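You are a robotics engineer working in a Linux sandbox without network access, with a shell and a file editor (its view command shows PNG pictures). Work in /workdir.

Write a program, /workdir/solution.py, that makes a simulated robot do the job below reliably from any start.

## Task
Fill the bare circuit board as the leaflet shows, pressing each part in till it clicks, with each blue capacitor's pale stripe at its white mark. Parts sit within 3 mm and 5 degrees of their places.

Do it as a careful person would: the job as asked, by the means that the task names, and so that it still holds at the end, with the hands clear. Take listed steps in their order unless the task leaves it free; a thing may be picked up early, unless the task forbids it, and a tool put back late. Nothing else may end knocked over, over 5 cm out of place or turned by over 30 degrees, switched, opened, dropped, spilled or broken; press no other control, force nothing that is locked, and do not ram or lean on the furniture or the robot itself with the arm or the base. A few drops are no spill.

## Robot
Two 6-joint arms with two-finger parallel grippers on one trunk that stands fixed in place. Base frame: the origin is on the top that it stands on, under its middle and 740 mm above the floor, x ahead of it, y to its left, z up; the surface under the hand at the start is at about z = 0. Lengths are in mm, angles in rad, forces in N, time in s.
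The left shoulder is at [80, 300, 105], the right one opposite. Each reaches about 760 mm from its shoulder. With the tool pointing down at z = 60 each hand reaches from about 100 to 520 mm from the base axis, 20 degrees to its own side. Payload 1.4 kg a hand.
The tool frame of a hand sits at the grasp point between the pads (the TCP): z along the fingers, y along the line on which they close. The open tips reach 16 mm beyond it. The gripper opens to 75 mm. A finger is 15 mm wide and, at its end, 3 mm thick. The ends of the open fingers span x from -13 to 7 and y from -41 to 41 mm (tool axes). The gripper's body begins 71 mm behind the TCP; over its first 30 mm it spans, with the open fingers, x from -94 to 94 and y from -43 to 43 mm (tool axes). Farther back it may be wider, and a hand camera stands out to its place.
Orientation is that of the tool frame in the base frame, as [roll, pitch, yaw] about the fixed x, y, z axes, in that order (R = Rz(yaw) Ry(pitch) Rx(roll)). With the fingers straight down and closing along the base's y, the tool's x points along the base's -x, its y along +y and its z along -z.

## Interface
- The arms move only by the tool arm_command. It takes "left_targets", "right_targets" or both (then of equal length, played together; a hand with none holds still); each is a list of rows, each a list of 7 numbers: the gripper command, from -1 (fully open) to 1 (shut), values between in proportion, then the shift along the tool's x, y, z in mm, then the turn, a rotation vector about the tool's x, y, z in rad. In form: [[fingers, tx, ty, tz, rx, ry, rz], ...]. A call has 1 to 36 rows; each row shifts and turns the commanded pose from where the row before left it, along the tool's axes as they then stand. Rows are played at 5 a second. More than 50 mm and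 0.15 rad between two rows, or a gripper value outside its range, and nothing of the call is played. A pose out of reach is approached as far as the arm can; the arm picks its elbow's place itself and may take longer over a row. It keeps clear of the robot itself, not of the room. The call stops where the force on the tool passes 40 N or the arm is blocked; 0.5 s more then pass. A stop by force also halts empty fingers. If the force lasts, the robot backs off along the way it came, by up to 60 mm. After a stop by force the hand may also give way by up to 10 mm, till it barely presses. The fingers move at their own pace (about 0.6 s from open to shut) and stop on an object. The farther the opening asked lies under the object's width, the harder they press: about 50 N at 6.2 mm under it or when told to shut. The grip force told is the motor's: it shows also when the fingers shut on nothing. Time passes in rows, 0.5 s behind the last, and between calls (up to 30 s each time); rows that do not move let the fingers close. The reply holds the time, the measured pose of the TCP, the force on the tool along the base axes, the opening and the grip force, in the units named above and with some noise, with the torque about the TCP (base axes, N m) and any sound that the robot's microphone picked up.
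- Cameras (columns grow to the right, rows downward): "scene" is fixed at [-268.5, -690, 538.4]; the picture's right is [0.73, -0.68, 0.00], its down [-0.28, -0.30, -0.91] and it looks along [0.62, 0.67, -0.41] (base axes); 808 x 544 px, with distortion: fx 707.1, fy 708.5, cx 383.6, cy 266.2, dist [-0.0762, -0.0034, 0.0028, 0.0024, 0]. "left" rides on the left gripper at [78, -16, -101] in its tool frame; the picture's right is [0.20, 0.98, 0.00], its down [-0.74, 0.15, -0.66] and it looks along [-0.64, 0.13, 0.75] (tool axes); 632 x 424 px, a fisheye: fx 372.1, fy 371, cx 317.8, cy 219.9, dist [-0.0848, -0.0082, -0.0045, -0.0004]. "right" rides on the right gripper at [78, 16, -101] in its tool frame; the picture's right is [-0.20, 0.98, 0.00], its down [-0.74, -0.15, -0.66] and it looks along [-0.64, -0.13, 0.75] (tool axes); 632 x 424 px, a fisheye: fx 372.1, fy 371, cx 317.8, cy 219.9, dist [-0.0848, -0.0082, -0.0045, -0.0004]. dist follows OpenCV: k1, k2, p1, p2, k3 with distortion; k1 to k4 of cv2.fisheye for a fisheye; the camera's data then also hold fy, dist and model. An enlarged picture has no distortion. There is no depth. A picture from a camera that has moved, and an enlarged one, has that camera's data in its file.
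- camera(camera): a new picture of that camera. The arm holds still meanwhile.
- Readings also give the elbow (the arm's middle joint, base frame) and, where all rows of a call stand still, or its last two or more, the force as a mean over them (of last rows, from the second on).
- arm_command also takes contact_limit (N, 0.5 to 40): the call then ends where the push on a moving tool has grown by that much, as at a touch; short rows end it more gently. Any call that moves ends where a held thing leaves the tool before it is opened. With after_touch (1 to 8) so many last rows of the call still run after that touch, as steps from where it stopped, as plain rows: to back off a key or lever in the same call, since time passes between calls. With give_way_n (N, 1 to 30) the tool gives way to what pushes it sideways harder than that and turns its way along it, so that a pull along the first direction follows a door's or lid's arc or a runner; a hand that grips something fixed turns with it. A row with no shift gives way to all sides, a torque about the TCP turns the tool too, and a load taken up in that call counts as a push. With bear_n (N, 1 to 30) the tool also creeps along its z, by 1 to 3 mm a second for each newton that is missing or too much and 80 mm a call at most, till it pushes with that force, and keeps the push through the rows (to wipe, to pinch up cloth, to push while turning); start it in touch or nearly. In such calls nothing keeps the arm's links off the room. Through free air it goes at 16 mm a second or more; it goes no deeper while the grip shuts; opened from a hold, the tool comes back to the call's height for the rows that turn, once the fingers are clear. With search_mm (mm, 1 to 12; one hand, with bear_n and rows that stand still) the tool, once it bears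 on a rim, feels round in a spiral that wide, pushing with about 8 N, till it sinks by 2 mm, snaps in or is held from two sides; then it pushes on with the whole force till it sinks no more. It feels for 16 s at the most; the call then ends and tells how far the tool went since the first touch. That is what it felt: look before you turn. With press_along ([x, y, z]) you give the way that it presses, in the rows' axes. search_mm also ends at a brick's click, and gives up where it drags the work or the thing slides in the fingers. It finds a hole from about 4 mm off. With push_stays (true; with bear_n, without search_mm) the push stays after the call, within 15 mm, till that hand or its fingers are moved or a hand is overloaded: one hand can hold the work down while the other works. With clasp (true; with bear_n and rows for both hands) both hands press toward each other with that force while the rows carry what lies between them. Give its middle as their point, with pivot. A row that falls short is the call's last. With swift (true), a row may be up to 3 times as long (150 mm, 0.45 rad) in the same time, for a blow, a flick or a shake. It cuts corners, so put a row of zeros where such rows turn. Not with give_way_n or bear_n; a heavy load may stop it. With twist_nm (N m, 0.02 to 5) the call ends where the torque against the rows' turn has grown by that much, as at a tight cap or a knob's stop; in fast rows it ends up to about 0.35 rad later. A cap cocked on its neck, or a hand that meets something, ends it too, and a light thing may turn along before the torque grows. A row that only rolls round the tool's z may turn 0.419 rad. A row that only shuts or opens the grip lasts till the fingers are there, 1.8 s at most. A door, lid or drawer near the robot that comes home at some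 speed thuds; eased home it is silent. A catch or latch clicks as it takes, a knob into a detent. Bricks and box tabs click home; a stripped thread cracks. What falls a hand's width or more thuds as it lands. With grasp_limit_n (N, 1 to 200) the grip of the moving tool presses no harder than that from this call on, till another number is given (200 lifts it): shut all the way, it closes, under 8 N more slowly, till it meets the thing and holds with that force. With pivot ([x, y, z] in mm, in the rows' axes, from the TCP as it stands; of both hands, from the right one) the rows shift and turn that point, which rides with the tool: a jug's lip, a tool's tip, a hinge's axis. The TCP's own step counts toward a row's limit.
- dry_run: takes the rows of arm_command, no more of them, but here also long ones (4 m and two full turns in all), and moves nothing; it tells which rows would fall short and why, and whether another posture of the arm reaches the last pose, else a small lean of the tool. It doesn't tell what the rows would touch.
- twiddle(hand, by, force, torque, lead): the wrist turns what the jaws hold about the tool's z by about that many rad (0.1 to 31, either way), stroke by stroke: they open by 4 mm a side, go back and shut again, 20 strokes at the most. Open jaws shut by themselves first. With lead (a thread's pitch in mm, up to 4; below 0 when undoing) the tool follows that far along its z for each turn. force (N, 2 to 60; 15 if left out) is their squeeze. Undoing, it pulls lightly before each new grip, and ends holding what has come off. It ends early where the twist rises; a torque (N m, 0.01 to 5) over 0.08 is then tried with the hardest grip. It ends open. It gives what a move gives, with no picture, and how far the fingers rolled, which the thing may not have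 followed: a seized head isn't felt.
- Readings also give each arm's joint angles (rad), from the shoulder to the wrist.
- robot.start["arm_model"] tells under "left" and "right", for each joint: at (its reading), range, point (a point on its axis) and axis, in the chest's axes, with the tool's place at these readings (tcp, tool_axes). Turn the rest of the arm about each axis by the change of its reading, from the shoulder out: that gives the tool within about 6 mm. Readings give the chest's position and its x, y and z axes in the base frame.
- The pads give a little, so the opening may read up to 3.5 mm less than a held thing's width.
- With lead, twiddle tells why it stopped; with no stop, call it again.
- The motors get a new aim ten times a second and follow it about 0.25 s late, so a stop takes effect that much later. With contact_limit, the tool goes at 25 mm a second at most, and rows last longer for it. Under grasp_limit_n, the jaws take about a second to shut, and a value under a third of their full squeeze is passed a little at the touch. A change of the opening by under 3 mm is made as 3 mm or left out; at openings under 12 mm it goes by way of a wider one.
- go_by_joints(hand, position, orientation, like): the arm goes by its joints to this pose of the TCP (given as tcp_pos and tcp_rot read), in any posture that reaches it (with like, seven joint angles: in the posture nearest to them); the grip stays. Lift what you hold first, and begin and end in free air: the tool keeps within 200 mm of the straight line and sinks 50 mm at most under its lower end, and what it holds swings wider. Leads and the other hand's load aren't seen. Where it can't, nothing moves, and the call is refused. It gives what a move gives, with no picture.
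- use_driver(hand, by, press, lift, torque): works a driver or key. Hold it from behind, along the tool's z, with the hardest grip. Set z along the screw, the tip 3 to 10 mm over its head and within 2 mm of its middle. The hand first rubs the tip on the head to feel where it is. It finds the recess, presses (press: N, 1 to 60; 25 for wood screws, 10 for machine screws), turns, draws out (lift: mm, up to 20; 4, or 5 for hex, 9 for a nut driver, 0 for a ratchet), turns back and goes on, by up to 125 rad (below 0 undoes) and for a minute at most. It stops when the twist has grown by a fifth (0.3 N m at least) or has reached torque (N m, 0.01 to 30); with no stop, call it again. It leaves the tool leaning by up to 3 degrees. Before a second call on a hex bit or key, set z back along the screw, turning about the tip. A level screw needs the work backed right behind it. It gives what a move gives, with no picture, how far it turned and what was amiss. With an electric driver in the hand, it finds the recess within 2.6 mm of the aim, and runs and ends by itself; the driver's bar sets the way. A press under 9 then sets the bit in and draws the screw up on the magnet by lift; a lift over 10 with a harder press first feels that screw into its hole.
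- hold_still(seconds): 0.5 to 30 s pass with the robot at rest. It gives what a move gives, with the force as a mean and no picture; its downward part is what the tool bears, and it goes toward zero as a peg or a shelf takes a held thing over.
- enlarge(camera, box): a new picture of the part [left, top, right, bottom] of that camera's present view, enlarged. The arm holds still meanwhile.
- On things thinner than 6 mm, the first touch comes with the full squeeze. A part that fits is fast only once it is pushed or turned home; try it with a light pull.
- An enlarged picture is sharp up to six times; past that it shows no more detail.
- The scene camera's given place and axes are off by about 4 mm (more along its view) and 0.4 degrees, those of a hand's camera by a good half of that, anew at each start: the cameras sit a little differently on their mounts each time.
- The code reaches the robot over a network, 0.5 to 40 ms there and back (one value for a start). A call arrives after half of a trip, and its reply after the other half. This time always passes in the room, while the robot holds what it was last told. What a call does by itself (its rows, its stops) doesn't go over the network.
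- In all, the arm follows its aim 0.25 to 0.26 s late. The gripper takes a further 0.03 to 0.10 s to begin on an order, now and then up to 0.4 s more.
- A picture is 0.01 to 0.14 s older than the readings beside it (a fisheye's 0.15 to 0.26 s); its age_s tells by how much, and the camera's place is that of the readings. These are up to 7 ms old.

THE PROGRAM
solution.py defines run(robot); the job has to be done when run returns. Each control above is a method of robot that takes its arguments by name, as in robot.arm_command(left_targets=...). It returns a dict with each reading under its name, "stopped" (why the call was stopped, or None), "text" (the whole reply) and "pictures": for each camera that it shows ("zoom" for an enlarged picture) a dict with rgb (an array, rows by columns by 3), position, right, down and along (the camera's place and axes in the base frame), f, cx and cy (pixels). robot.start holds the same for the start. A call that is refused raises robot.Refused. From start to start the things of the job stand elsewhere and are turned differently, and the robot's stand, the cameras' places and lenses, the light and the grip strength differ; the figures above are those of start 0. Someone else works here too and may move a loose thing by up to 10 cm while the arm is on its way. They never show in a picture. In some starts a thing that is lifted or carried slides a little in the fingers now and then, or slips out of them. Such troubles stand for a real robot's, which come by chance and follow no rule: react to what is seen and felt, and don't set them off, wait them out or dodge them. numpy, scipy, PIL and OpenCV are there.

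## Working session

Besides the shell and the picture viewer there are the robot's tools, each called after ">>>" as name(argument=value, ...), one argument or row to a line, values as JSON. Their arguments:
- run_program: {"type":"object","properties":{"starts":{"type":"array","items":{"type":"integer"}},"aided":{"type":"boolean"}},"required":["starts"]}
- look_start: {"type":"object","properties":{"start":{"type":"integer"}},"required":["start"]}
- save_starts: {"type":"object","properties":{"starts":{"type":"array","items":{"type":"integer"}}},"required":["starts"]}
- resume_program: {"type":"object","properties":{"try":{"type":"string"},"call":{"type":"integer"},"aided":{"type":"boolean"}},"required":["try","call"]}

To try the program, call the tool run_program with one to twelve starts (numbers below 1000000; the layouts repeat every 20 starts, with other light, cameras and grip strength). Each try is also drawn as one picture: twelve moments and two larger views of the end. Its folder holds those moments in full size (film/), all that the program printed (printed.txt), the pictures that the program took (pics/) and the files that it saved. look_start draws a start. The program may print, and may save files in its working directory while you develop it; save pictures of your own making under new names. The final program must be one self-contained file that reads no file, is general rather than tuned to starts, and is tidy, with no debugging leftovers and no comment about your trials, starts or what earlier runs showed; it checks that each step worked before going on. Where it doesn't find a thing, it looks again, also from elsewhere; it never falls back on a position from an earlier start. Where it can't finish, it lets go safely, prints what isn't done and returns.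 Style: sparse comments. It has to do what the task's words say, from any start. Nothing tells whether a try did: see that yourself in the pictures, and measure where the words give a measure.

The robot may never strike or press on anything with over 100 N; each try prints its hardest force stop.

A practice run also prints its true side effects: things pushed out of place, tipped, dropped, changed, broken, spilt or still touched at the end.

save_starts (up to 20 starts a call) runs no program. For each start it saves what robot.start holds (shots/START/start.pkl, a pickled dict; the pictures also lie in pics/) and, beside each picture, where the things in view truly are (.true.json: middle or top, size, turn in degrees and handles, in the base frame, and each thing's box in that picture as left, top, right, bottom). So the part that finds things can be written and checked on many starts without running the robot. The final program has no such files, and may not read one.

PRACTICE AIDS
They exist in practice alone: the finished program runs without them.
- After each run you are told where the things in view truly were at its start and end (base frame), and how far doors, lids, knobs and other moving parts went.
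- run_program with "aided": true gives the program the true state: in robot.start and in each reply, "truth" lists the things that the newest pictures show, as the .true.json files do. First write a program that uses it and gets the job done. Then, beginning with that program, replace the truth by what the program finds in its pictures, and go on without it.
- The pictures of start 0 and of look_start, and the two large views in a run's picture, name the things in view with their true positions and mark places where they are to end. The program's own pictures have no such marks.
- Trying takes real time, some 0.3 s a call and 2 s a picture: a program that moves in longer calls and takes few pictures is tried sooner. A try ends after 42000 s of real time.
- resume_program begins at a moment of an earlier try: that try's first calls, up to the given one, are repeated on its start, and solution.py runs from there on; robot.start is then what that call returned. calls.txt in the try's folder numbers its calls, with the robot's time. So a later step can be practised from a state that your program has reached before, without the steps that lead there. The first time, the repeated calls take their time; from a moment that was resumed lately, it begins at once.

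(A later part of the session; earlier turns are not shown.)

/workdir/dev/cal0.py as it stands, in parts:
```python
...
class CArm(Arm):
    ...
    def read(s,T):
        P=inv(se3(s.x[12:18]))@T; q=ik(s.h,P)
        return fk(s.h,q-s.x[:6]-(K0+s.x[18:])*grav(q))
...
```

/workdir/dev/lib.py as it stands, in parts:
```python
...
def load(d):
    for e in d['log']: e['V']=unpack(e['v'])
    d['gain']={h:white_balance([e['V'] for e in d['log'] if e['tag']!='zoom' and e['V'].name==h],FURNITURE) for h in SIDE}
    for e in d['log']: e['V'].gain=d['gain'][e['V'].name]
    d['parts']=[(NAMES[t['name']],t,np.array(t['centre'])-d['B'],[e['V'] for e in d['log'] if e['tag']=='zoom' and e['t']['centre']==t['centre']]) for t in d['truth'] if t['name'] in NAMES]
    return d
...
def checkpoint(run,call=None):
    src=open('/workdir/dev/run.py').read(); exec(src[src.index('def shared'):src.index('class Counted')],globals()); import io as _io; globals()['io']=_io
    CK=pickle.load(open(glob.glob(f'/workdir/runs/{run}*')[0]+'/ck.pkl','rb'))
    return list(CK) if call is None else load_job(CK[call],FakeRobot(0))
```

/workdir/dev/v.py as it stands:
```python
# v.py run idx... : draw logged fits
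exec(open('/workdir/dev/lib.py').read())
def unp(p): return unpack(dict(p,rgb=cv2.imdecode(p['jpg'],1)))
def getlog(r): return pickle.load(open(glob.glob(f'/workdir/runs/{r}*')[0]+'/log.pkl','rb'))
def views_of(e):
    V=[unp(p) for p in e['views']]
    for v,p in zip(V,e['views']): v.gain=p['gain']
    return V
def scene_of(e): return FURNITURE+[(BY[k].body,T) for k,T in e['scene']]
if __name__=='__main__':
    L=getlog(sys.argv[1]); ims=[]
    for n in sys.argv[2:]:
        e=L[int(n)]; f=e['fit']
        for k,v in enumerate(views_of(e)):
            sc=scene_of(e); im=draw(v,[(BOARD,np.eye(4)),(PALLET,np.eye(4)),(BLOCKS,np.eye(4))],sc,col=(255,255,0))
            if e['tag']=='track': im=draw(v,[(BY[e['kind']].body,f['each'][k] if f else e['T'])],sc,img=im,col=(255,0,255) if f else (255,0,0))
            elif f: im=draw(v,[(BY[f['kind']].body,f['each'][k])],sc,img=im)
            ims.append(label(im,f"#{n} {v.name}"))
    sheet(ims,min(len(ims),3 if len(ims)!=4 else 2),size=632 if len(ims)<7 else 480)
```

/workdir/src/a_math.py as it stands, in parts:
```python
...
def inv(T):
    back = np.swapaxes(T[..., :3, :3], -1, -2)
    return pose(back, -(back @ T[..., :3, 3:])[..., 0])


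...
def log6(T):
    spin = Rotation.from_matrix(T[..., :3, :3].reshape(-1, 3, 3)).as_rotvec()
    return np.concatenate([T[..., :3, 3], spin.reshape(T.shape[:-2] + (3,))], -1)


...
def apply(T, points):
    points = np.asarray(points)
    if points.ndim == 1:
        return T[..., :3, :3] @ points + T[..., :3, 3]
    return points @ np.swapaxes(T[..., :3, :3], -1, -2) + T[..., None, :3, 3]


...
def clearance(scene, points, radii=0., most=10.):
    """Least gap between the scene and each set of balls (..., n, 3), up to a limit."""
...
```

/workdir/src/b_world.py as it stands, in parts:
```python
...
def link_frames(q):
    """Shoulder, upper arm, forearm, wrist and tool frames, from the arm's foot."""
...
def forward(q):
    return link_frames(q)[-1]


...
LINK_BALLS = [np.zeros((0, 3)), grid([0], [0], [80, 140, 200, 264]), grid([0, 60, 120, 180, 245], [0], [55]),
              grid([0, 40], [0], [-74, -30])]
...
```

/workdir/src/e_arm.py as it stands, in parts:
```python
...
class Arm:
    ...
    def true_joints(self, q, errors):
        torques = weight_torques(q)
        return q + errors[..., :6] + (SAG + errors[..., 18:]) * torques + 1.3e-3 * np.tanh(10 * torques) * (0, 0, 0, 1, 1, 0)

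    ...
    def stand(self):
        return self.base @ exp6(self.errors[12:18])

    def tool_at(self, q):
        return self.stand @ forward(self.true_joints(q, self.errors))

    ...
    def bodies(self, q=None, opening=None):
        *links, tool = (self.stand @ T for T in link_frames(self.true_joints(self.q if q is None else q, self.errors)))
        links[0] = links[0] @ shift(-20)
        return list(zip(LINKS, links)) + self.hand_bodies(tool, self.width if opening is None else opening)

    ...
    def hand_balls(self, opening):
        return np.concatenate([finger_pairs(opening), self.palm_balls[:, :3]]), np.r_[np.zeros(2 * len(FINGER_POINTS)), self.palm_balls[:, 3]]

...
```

```bash
cd /workdir && grep -v -e 'width' -e settle -e OFF -e inspect runs/023_start3/trace.txt | cut -c1-260 | head -130
```

```text
1    ! left None ["left joints allow a turn about the tool's z of: [2.094, -2.094]", 'head pan, tilt: [0.079, 0.944]']
2    ! right None ["right joints allow a turn about the tool's z of: [2.094, -2.094]"]
206 plan fuse 0 r 1.4 1s
206  pick t=481
209    fit #19 e0.53 c0.55 [ 0.3  0.8  0.2 -0.6  1.6  0.1]
218    fit #20 e0.50 c-0.03 [ 0.2  0.  -0.1  0.7 -0.8  0.1]
218 plan fuse 0.7 r 1.1 1s
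218  insert t=502
222    sight #21 right [-0.  -0.5  0.3 -0.1  0.1  0. ] [-0.1 -0.4  0.2]
223    sight #22 left [-0.   0.4  0.5 -0.1 -0.  -0. ] [0.  0.3 0.3]
226    fit #23 e0.46 c-0.22 [-0.2 -0.7  0.9  1.1  0.6  0.1] [-0.2 -0.7  0.9  1.1  0.6  0.1]
226   peck 0 [-2.4  0.1  6.5] [-2.1  0.1  5.9] [1.1 0.  0.5]
229    fit #24 e0.52 c-0.21 [ 0.  -0.2  0.2 -0.   0.7 -0.1] [ 0.  -0.1  0.2 -0.   0.7 -0.1]
229   peck 1 [-0.1 -0.5  5. ] [-0.1 -0.5  5.2] [-0.3 -0.  -0.1]
230    press [  0.  -37.3 -16.1  22.4 -24.2   2.8] [0.4 1.  8.3] [-41.7 -11.4  45.8]
231    press [  0.  -74.6 -23.6  32.8 -45.7   3.8] [ 1.   0.3 12.9] [-42.  -11.5  44.5]
232    ! right None ['heard: snap']
232    press [  0.  -95.4 -37.1  39.8 -61.3   5.9] [ 0.   0.1 17.8] [-42.5 -11.6  40.6]
233    press [ -0.7 -11.6   9.   -8.3  -5.5   0.3] [2.6 3.9 3.4] [-41.4 -12.2  43.1]
235    fit #25 e0.47 c-0.16 [ 0.   0.   0.1  0.5 -0.   0.3] [ 0.   0.   0.1  0.5 -0.   0.3]
235   peck True [-0.1 -0.5  0.4] [ 0.1 -0.5  0.2] [ 0.5 -0.1  0.3]
238 plan red header 0 l>put 0.7 24s
238  pick t=540
241    fit #26 e0.68 c0.59 [-0.5  0.  -0.4  1.1  0.4  0.7]
253    fit #27 e0.80 c0.45 [ 0.3 -0.1  0.3  0.1 -0.2  0.8]
253 plan red header 0.7 l>put 0.0 35s
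253  put_down t=584
261    fit #28 e0.65 c0.63 [-0.1 -0.3  0.3  0.1 -3.1  0.7]
261 plan red header 0 rl 8.0 3s
261  pick t=627
264    fit #29 e0.85 c0.60 [-1.2  0.6 -0.3  0.1  3.2 -1.5]
279    fit #30 e0.76 c0.53 [ 0.1 -0.8  1.5  0.3  0.2  0.5]
279 plan red header 0.7 rl 4.5 0s
279  hand_over t=654
283    fit #31 e0.87 c0.31 [0.7 0.8 0.4 0.4 0.2 0.2] [ 0.  -0.   0.3  0.2  0.2  0.1]
295    fit #32 e0.69 c0.43 [ 0.3 -0.6 -0.9  0.7  0.5 -0.1]
296 plan red header 0.7 l 1.0 0s
296  insert t=683
301    sight #33 left [ 0.2  0.3 -0.2 -0.  -0.  -0. ] [ 0.2  0.3 -0.2]
302    sight #34 right [ 0.1  0.1  0.2  0.1 -0.1  0.1] [0.  0.  0.2]
305    fit #35 e0.71 c0.47 [ 0.  -0.8 -0.7  0.1 -0.7  0.5] [ 0.  -0.8 -0.7  0.1 -0.7  0.5]
305   peck 0 [3.  1.3 5.5] [3.  1.3 5.5] [ 0.4 -0.6  0.8]
308    fit #36 e0.76 c0.47 [-0.  -0.   0.  -0.2  0.2  0.1] [ 0.  -0.   0.  -0.2  0.2  0.1]
308   peck 1 [0.5 1.  5.5] [0.5 1.  5.5] [-0.2 -0.1  0.1]
311    fit #37 e0.71 c0.51 [-0.  -0.1 -0.2  0.2 -0.1  0.1] [-0.  -0.1 -0.2  0.2 -0.1  0.1]
311   peck 2 [-0.1 -0.   1.4] [-0.1 -0.   1.4] [0.1 0.1 0. ]
312    press [  0.  -51.5 -13.3 -18.8   3.4  -2.5] [ 0.1 -0.4  8.5] [-47.1 -83.6  33.6]
313    press [  0.  -83.1 -51.3 -21.9   2.4  -4.4] [-0.1  0.9 13.7] [-48.2 -83.3  32.2]
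314    ! left None ['heard: snap']
314    press [   0.  -125.8  -50.1  -41.7    0.6   -4.2] [-0.6  0.3 20.1] [-48.6 -83.4  30.1]
315    press [  0.    3.6 -21.1   9.5  -3.5  -0.2] [ 3.7 -3.6  2.6] [-48.1 -85.2  33.7]
317    fit #38 e0.69 c0.52 [ 0.   0.2  0.2  0.2 -0.2 -0.2] [ 0.   0.2  0.1  0.2 -0.2 -0.2]
317   peck True [-0.   0.  -0.1] [-0.   0.  -0.1] [ 0.1  0.3 -0.1]
319    ! right None ['right hand out of reach, approached as far as the arm can: row 9 (row 9: the arm would meet the other arm; short by 16.0 mm and 0.122 rad)']
320 plan white header 0 lr 6.5 1s
320  pick t=723
322    fit #39 e0.77 c0.68 [-0.3  0.4  0.4 -0.2  0.2  0.1]
334    fit #40 e0.64 c0.71 [-0.2 -0.2 -0.2  0.1 -0.5  0.5]
334 plan white header 0.7 lr 3.9 0s
334  hand_over t=742
336    ! right stopped in row 5 (right hand): the force on the tool passed its limit at 40 N (the readings are from after the stop); the commanded pose is now the measured one ["right hand out of reach, approached as far as the arm can: row 4 (row 4: the arm w
336 SETBACK the right arm stopped: stopped in row 5 (right hand): the force on the tool passed its limit at 40 N (the readings are from after the stop); the commanded pose is now the measured one
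336  recover t=747
337 plan white header 0.7 lr 3.9 0s
337  hand_over t=749
342    fit #41 e0.74 c-0.14 [ 0.3 -0.7 -0.5  0.   0.  -0.2] [-0.1  0.2 -0.  -0.  -0.1 -0.1]
353    fit #42 e0.69 c0.04 [ 0.4 -0.9  0.4  0.  -0.2  0.2]
354 plan white header 0.7 r 0.9 0s
354  insert t=776
358    sight #43 right [ 0.2 -0.1  0.  -0.1  0.1  0.1] [ 0.2 -0.   0. ]
359    sight #44 left [ 0.7  0.2 -0.2  0.1 -0.1  0. ] [ 0.7  0.1 -0.2]
362    fit #45 e0.73 c0.10 [ 0.2  0.4 -0.2  0.2  0.1 -0.6] [ 0.2  0.4 -0.2  0.2  0.1 -0.6]
362   peck 0 [-3.6  3.4  5.5] [-3.6  3.4  5.4] [0.2 0.4 0.2]
365    fit #46 e0.73 c0.15 [-0.  -0.   0.   0.1  0.1  0.2] [-0.  -0.   0.   0.1  0.1  0.2]
365   peck 1 [ 0.3 -0.2  1.8] [ 0.3 -0.2  1.7] [0.1 0.1 0.1]
366    press [  0.  -46.2 -17.3 -23.8  -1.6  -0.5] [1.  1.  9.3] [-46.7  76.3  33.8]
367    ! right None ['heard: snap']
367    press [  0.  -77.7 -46.6 -38.3  -1.9   0.3] [-0.2 -0.7 13.1] [-47.2  76.   31.6]
368    press [ 0.  -3.3 -2.1 -2.7  0.  -0.8] [-2.9 -2.2  1.5] [-46.3  77.2  33.7]
370    fit #47 e0.55 c0.11 [ 0.1 -0.9 -0.  -2.8 -0.7 -1.3] [ 0.1 -0.9 -0.  -2.8 -0.7 -1.3]
370   peck True [ 0.4 -1.4 -0.2] [ 0.1 -1.4  0.3] [-2.8 -0.4 -1.4]
373 plan film capacitor 0 rl 2.2 1s
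373  pick t=805
375    fit #48 e0.77 c0.77 [ 0.7 -0.1  0.3  0.4 -0.   0.1]
387    fit #49 e0.68 c0.67 [-0.2 -0.4 -1.6  1.  -0.5  0.3]
387 plan film capacitor 0.7 rl 1.8 0s
387  hand_over t=823
391    fit #50 e0.73 c0.53 [ 0.8 -2.   0.2  1.9  1.9  1.3] [ 0.1 -0.1  0.3  2.2  2.4  1.1]
407    fit #51 e0.77 c0.48 [-2.1 -0.4  0.4  0.6 -0.5  0.2]
408 plan film capacitor 0.7 l 0.8 0s
408  insert t=855
412    sight #52 left [ 0.1  0.2  0.   0.  -0.1 -0.1] [ 0.1  0.1 -0. ]
413    sight #53 right [ 0.8 -0.1 -0.1 -0.   0.2 -0.1] [ 0.7 -0.1 -0. ]
416    fit #54 e0.56 c0.45 [-0.1  0.4  0.6 -1.   0.6  0.6] [-0.1  0.4  0.6 -1.   0.6  0.6]
416   peck 0 [3.7 4.2 9.6] [3.3 4.1 9.4] [-0.6  0.6  1.2]
419    fit #55 e0.58 c0.46 [ 0.  -0.1 -0.2 -1.4  0.2  0.1] [ 0.  -0.2 -0.1 -1.4  0.2  0.1]
419   peck 1 [-0.1  1.1  5.9] [-0.2  1.1  5.5] [-1.3  0.1  0.3]
422    fit #56 e0.54 c0.45 [-0.   0.1  0.1  1.7 -0.1  0.2] [-0.   0.1  0.1  1.7 -0.1  0.2]
422   peck 2 [-0.1  1.7  5.7] [-0.1  1.7  6.2] [1.7 0.1 0.2]
425    fit #57 e0.62 c0.45 [-0.  -0.  -0.2  0.9  0.  -0.2] [-0.  -0.  -0.2  0.9  0.  -0.2]
425   peck 3 [-0.1  0.8  5. ] [-0.1  0.8  5.5] [1.6 0.2 0.2]
428    fit #58 e0.54 c0.45 [ 0.   0.   0.2 -0.8 -0.   0.1] [-0.  -0.   0.2 -0.9 -0.   0.1]
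428   peck 4 [-0.1  0.6  5.5] [-0.1  0.6  5.4] [-0.3 -0.3  0.1]
431    fit #59 e0.62 c0.46 [ 0.   0.1 -0.3 -1.7 -0.1  0.1] [-0.   0.1 -0.2 -1.7 -0.1  0.1]
431   peck 5 [-0.  -0.4  5.6] [-0.1 -0.4  5.1] [-1.6  0.2  0.1]
434    fit #60 e0.56 c0.43 [-0.  -0.   0.2  2.1  0.1 -0. ] [-0.  -0.   0.2  2.1  0.1  0. ]
434   peck 6 [-0.1 -0.5  5.5] [-0.1 -0.5  5.9] [1.1 0.4 0.1]
437    fit #61 e0.62 c0.47 [ 0.   0.1 -0.1 -1.9 -0.1  0. ] [ 0.   0.1 -0.1 -1.9 -0.1  0. ]
437   peck 7 [-0.  -0.8  5.4] [-0.1 -0.8  4.9] [-1.5 -0.5  0.1]
440    fit #62 e0.51 c0.47 [-0.  -0.2  0.3  0.7  0.2 -0.1] [-0.  -0.3  0.3  0.7  0.2 -0.1]
440   peck 8 [-0.1 -0.8  5.5] [-0.1 -0.8  5.6] [ 0.3  0.2 -0.1]
443    fit #63 e0.53 c0.47 [-0.  -0.1 -0.1  0.4  0.1 -0.1] [-0.  -0.1 -0.2  0.4  0.1 -0.1]
443   peck 9 [-0.1 -0.7  5.3] [-0.1 -0.7  5.4] [ 0.4  0.4 -0. ]
446    fit #64 e0.61 c0.47 [ 0.   0.1 -0.1  0.9 -0.  -0. ] [ 0.   0.1 -0.1  0.9 -0.  -0. ]
446   peck 10 [-0.1 -0.4  4.9] [-0.1 -0.4  5.3] [ 1.1  0.  -0. ]
449    fit #65 e0.50 c0.47 [-0.   0.   0.2 -0.8 -0.1  0.1] [-0.   0.   0.2 -0.8 -0.1  0.1]
449   peck 11 [-0.1 -0.6  5.6] [-0.1 -0.6  5.4] [-0.7 -0.8  0.1]
449 SETBACK the film capacitor did not find its holes
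449  recover t=910
450 plan film capacitor 0.7 l 0.7 0s
450  insert t=913
455    sight #66 left [-0.2 -0.1  0.2  0.  -0.   0.1] [-0.1 -0.1  0.2]
456    sight #67 right [-0.2 -0.1  0.1  0.  -0.3  0.1] [-0.1 -0.1  0.1]
459    fit #68 e0.65 c0.45 [-0.1 -0.1 -0.2  0.9 -0.5 -0.6] [-0.1 -0.1 -0.2  0.9 -0.5 -0.6]
459   peck 0 [4.9 5.  6.7] [4.9 5.  7.2] [ 1.5 -0.6  0.1]
462    fit #69 e0.59 c0.45 [ 0.   0.   0.1 -0.5  0.3  0.1] [ 0.   0.   0.1 -0.6  0.3  0.1]
462   peck 1 [-0.1  1.4  6. ] [-0.1  1.4  5.9] [-0.4  0.7  0. ]
465    fit #70 e0.68 c0.47 [ 0.  -0.1 -0.2 -2.2 -0.1 -0.1] [ 0.  -0.1 -0.2 -2.2 -0.1 -0.1]
465   peck 2 [-0.2  0.6  6. ] [-0.1  0.6  5.3] [-2.2  0.3 -0.2]
468    fit #71 e0.59 c0.45 [0.  0.2 0.3 1.9 0.1 0.2] [0.  0.2 0.4 1.9 0.1 0.2]
```

```bash
cd /workdir && grep -E '^(31[6-9]|32[0-1]|33[4-8]) ' runs/023_start3/trace.txt | cut -c1-700; cat > dev/t.py <<'EOF'
exec(open('/workdir/dev/lib.py').read())
M=pickle.load(open('runs/023_start3/moves.pkl','rb'))
for m in M:
    if m[1]=='right' and 296<m[0]<345: print(m[0],m[5],len(m[2]),((m[3]-m[2][-1])*1e3).round(0),m[2][-1],log6(inv(forward(m[2][-1]))@forward(m[3])))
EOF
python dev/t.py; grep -h -E "short|stopped" runs/02[1-4]*/trace.txt | cut -c1-250
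```

```text
317    fit #38 e0.69 c0.52 [ 0.   0.2  0.2  0.2 -0.2 -0.2] [ 0.   0.2  0.1  0.2 -0.2 -0.2]
317   peck True [-0.   0.  -0.1] [-0.   0.  -0.1] [ 0.1  0.3 -0.1]
318    width left 14.6 14.6
319    ! right None ['right hand out of reach, approached as far as the arm can: row 9 (row 9: the arm would meet the other arm; short by 16.0 mm and 0.122 rad)']
319    OFF right [ 866.8 -247.3  762.4  -66.6  -69.6  912.6]
320 plan white header 0 lr 6.5 1s
320  pick t=723
334    fit #40 e0.64 c0.71 [-0.2 -0.2 -0.2  0.1 -0.5  0.5]
334 plan white header 0.7 lr 3.9 0s
334  hand_over t=742
336    ! right stopped in row 5 (right hand): the force on the tool passed its limit at 40 N (the readings are from after the stop); the commanded pose is now the measured one ["right hand out of reach, approached as far as the arm can: row 4 (row 4: the arm would meet the robot's body; short by 4.0 mm and 0.017 rad)", 'stops so far: 1, the hardest at 40 N', 'stopped in row 5 (right hand): the force on the tool passed its limit at 40 N (the readings are from after the stop); the commanded pose is now the measured one']
336 SETBACK the right arm stopped: stopped in row 5 (right hand): the force on the tool passed its limit at 40 N (the readings are from after the stop); the commanded pose is now the measured one
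336  recover t=747
337 plan white header 0.7 lr 3.9 0s
337  hand_over t=749
300 follow 42 [ -3. -12.   8.  -5.   3.   2.] [ 1.16 -0.11  2.52 -0.   -0.75  0.7 ] [ 1.47 -1.14 -0.79  0.   -0.    0.01]
319 follow 34 [ 869. -248.  763.  -67.  -70.  913.] [-0.12 -0.05  1.45  1.    0.    0.  ] [245.06 150.59   1.21  -0.55   0.21  -1.66]
337 follow 7 [-1.  6.  7. -6.  1.  1.] [ 0.85 -0.36  2.4   1.04  0.15  0.69] [ 0.92  0.36  2.29 -0.    0.    0.  ]
338 follow 17 [ 8.  5. -8.  3. -3.  2.] [-0.12 -0.05  1.45  1.    0.    0.  ] [-1.17  2.28  0.15 -0.    0.   -0.01]
340 follow 17 [-0. -3.  5. -8. -4. -0.] [ 0.65  0.12  2.31 -0.32  0.84 -1.12] [-0.32  0.1  -0.34 -0.   -0.01 -0.  ]
343 follow 6 [-0. -3.  3. 11.  2.  9.] [ 0.7   0.18  2.29 -0.39  0.79 -1.16] [ 1.59 -1.79 -0.82  0.01  0.   -0.  ]
344 follow 5 [-2. -5.  9.  4.  4.  4.] [ 0.73  0.21  2.27 -0.42  0.77 -1.18] [ 1.86 -2.   -1.77  0.    0.    0.  ]
319    ! right None ['right hand out of reach, approached as far as the arm can: row 9 (row 9: the arm would meet the other arm; short by 16.0 mm and 0.122 rad)']
336    ! right stopped in row 5 (right hand): the force on the tool passed its limit at 40 N (the readings are from after the stop); the commanded pose is now the measured one ["right hand out of reach, approached as far as the arm can: row 4 (row 4:
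336 SETBACK the right arm stopped: stopped in row 5 (right hand): the force on the tool passed its limit at 40 N (the readings are from after the stop); the commanded pose is now the measured one
```

```bash
cd /workdir && cat > dev/t.py <<'EOF'
exec(open('/workdir/dev/lib.py').read())
M=pickle.load(open('runs/023_start3/moves.pkl','rb'))
print(checkpoint('023_start3'))
job=checkpoint('023_start3',320)
L,R=job.arms
ql=[m for m in M if m[1]=='left' and m[0]==318][0][3]
m=[m for m in M if m[0]==319][0]
L.q=ql; L.width=14.6
print(ql)
for i,q in enumerate(list(m[2][:14])+[m[3]]):
    fr=link_frames(R.true_joints(q,R.errors)); sc=L.bodies()
    balls=[apply(R.stand@T,p) for T,p in zip(fr,LINK_BALLS)]
    pts,rad=R.hand_balls(0)
    print(i+1,q,[[round(float(clearance([b],B[None],52,200)[0])) for b in sc] for B in balls[2:]],[round(float(clearance([b],apply(R.tool_at(q),pts)[None],rad,200)[0])) for b in sc])
EOF
python dev/t.py
```

```text
[206, 218, 238, 253, 261, 279, 296, 320, 334, 337, 354, 373, 387, 408, 450, 493, 536, 572, 588, 604, 620, 636]
[-0.94  1.    0.59  1.36 -0.13 -0.65]
1 [ 1.23 -0.19  2.5   0.14 -0.8   0.62] [[200, 110, 114, 114, 192, 95, 136], [200, 42, 46, 69, 163, 73, 107]] [200, 63, 54, 44, 71, 35, 30]
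2 [ 1.3  -0.27  2.49  0.29 -0.84  0.54] [[200, 126, 130, 130, 200, 105, 152], [200, 63, 67, 78, 186, 89, 129]] [200, 56, 39, 55, 91, 54, 35]
3 [ 1.21 -0.28  2.44  0.4  -0.71  0.61] [[200, 112, 116, 116, 191, 85, 135], [200, 48, 52, 58, 162, 67, 106]] [200, 67, 42, 45, 83, 47, 34]
4 [ 1.12 -0.28  2.39  0.51 -0.58  0.67] [[200, 101, 105, 105, 174, 96, 118], [200, 35, 39, 39, 140, 66, 84]] [200, 65, 44, 38, 79, 42, 35]
5 [ 1.02 -0.28  2.34  0.62 -0.45  0.73] [[200, 91, 95, 95, 157, 107, 101], [200, 32, 29, 29, 119, 55, 63]] [200, 61, 44, 26, 79, 37, 35]
6 [ 0.93 -0.29  2.29  0.73 -0.32  0.79] [[200, 97, 87, 87, 142, 105, 85], [200, 56, 22, 22, 100, 62, 49]] [200, 65, 42, 20, 82, 35, 27]
7 [ 0.84 -0.29  2.25  0.84 -0.19  0.85] [[200, 119, 81, 81, 127, 113, 92], [200, 81, 18, 18, 82, 70, 46]] [200, 81, 37, 18, 77, 34, 21]
8 [ 0.74 -0.3   2.2   0.95 -0.05  0.91] [[200, 141, 78, 78, 123, 123, 102], [200, 105, 18, 18, 80, 63, 34]] [200, 91, 30, 17, 74, 34, 18]
9 [ 0.65 -0.3   2.15  1.07  0.08  0.98] [[200, 163, 77, 77, 133, 133, 103], [200, 128, 20, 20, 85, 70, 38]] [200, 83, 24, 24, 74, 33, 18]
10 [ 0.56 -0.3   2.1   1.18  0.21  1.04] [[200, 185, 78, 78, 142, 142, 106], [200, 151, 26, 26, 80, 77, 44]] [200, 91, 32, 32, 77, 37, 21]
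11 [ 0.46 -0.31  2.05  1.29  0.34  1.1 ] [[200, 200, 82, 82, 150, 150, 111], [200, 182, 34, 34, 85, 85, 54]] [200, 106, 41, 41, 79, 43, 27]
12 [ 0.42 -0.31  2.    1.27  0.32  1.02] [[200, 200, 86, 86, 162, 162, 117], [200, 199, 34, 34, 98, 98, 61]] [200, 125, 34, 34, 69, 45, 40]
13 [ 0.39 -0.32  1.95  1.25  0.29  0.95] [[200, 200, 91, 91, 170, 170, 124], [200, 200, 35, 35, 110, 110, 72]] [200, 143, 29, 29, 66, 41, 34]
14 [ 0.35 -0.32  1.9   1.23  0.27  0.88] [[200, 200, 97, 97, 200, 200, 132], [200, 200, 38, 38, 123, 123, 83]] [200, 163, 26, 26, 77, 31, 25]
15 [ 0.75 -0.3   2.21  0.93 -0.07  0.91] [[200, 138, 79, 79, 120, 120, 99], [200, 102, 18, 18, 77, 60, 34]] [200, 89, 33, 17, 74, 32, 18]
```

```bash
cd /workdir && python dev/v.py 023_start3 56 57 59 && python -c "
import cv2
a=cv2.imread('/workdir/a.png'); print(a.shape)"
```

```text
(1264, 1896, 3)
```

View /workdir/a.png

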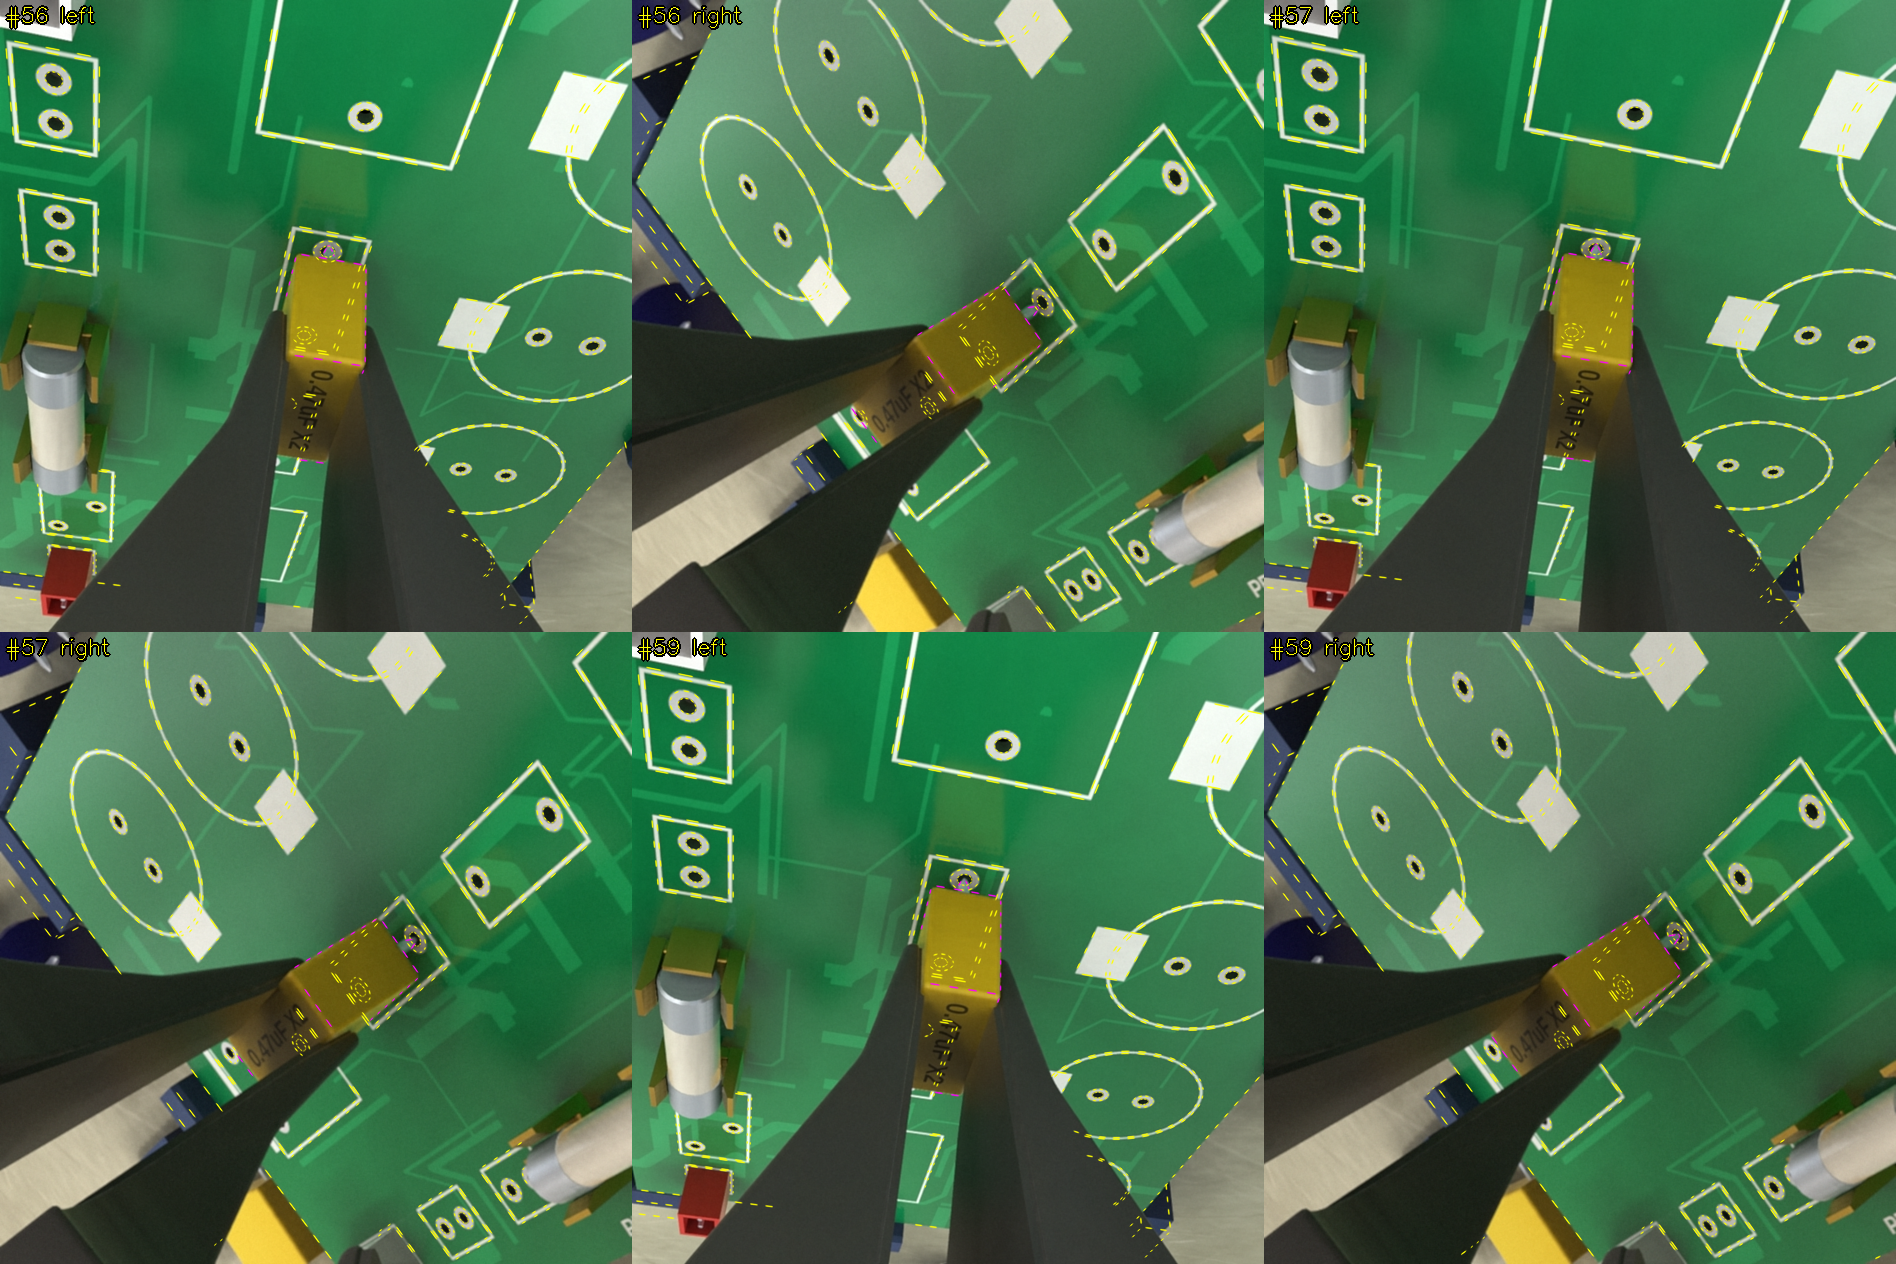

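```bash
cd /workdir && awk '$1>=530' runs/023_start3/trace.txt | grep -v -e 'peck [0-9]' | cut -c1-200 | awk '$1>=566' | head -60
```

```text
566    ! left None ['heard: snap']
566    press [   9.6  -72.  -112.    53.6  -17.    -6.3] [-1.9  0.5 20.3] [-3.9 23.8 30.2]
567    press [  5.5  26.9 -57.1  47.1  -9.8  -5. ] [-3.3  0.5 -1.5] [-2.7 23.7 33. ]
569    fit #103 e0.58 c0.20 [-0.4  0.2  0.2 -0.3  3.9  1.2] [-0.4  0.2  0.2 -0.3  3.9  1.2]
569   peck True [-1.8  0.4 -0.4] [-1.7  0.4 -0.3] [ 0.2  6.5 -0.2]
570    OFF left [  9.   26.5 -54.8  36.7 -12.   -6.9]
570    width left 16.0 16.2
572    OFF left [ 13.5  43.9 -75.9  35.   -6.7 -11.4]
572 plan film capacitor 0 lr 5.5 1s
572  pick t=1084
573    OFF left [ 14.2  39.7 -55.9  21.    0.2 -15.9]
574    fit #104 e0.75 c0.82 [ 0.3 -0.3 -0.1 -0.6 -0.5 -0.4]
575    OFF left [ 15.8  41.2 -54.4  20.5   7.5 -12.9]
576    OFF left [ 17.8  33.  -49.6  19.4   5.8 -13.6]
577    OFF left [ 16.7  31.5 -42.3  19.1   4.1 -10.7]
578    OFF left [ 15.9  35.6 -51.4  33.6   1.1 -11.4]
579    OFF left [ 16.5  31.2 -41.7  32.5  -3.4 -15.6]
580    OFF left [ 14.4  33.7 -43.9  41.3   0.9 -11. ]
580    settle 10.4->29.6 in 5
581    OFF left [ 10.1  21.9 -65.   -0.4  -2.7 -11.2]
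582    OFF left [ 16.1  32.4 -39.3  15.8  -2.5 -17.6]
583    OFF left [ 19.3  31.6 -44.8  19.5  -1.5 -13. ]
584    OFF left [ 17.6  29.3 -41.8  30.   -1.1 -11.1]
585    OFF left [ 15.   31.  -44.2  36.5  -0.7  -9.8]
586    OFF left [ 16.9  33.1 -42.9  38.4  -2.4 -13.9]
586    settle 19.4->32.6 in 5
587    OFF left [ 14.7  33.3 -43.5  37.6  -1.4 -11.8]
587    width left 39.1 38.9
588    OFF left [ 12.3  39.8 -45.7   7.9   2.3 -12.2]
588 SETBACK the left hand did not get hold of the film capacitor
588  recover t=1106
588 plan film capacitor 0 lr 5.5 1s
588  pick t=1106
589    OFF left [ 14.7  27.5 -44.3  13.8   0.4 -18. ]
590    fit #105 e0.78 c0.83 [-0.1  0.2 -0.2 -0.5 -0.6 -0.3]
591    OFF left [ 16.7  38.5 -48.7  20.3   6.3 -13.4]
592    OFF left [ 18.3  26.8 -37.1  19.6   8.  -16.3]
593    OFF left [ 16.3  27.9 -44.1  18.7   5.4 -11.6]
594    OFF left [ 14.9  28.9 -46.8  23.6   0.1  -8.1]
595    OFF left [ 14.9  26.8 -41.6  23.6   4.1  -8.5]
596    OFF left [ 13.7  30.7 -48.4  22.1   2.3 -12.9]
596    settle 9.4->37.5 in 5
597    OFF left [ 16.3   2.3 -80.6 -30.6  -5.7  -8.6]
598    OFF left [ 21.2  13.3 -54.8   4.9  -7.  -11. ]
599    OFF left [ 14.5  24.6 -49.3  18.7   2.1 -12.2]
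600    OFF left [ 14.2  32.2 -43.3  21.5   5.8  -8.6]
601    OFF left [ 15.1  32.  -45.7  21.3   3.5 -11. ]
602    OFF left [ 13.4  31.8 -49.   23.1   3.9 -12.8]
602    settle 36.0->58.5 in 5
603    OFF left [ 14.   32.1 -49.   23.    3.9 -14.6]
603    width left 39.1 38.9
604    OFF left [ 12.8  42.6 -51.8  12.    5.  -12.6]
604 SETBACK the left hand did not get hold of the film capacitor
604  recover t=1126
604 plan film capacitor 0 lr 5.5 1s
604  pick t=1126
605    OFF left [ 14.   36.4 -52.2  19.2   1.2 -15.9]
606    fit #106 e0.76 c0.83 [-0.8 -1.  -0.5  0.3  0.2 -0.4]
607    OFF left [ 18.1  41.5 -55.5  24.6   1.7 -13.8]
608    OFF left [ 15.5  30.5 -50.7  24.3   1.2 -14.3]
```

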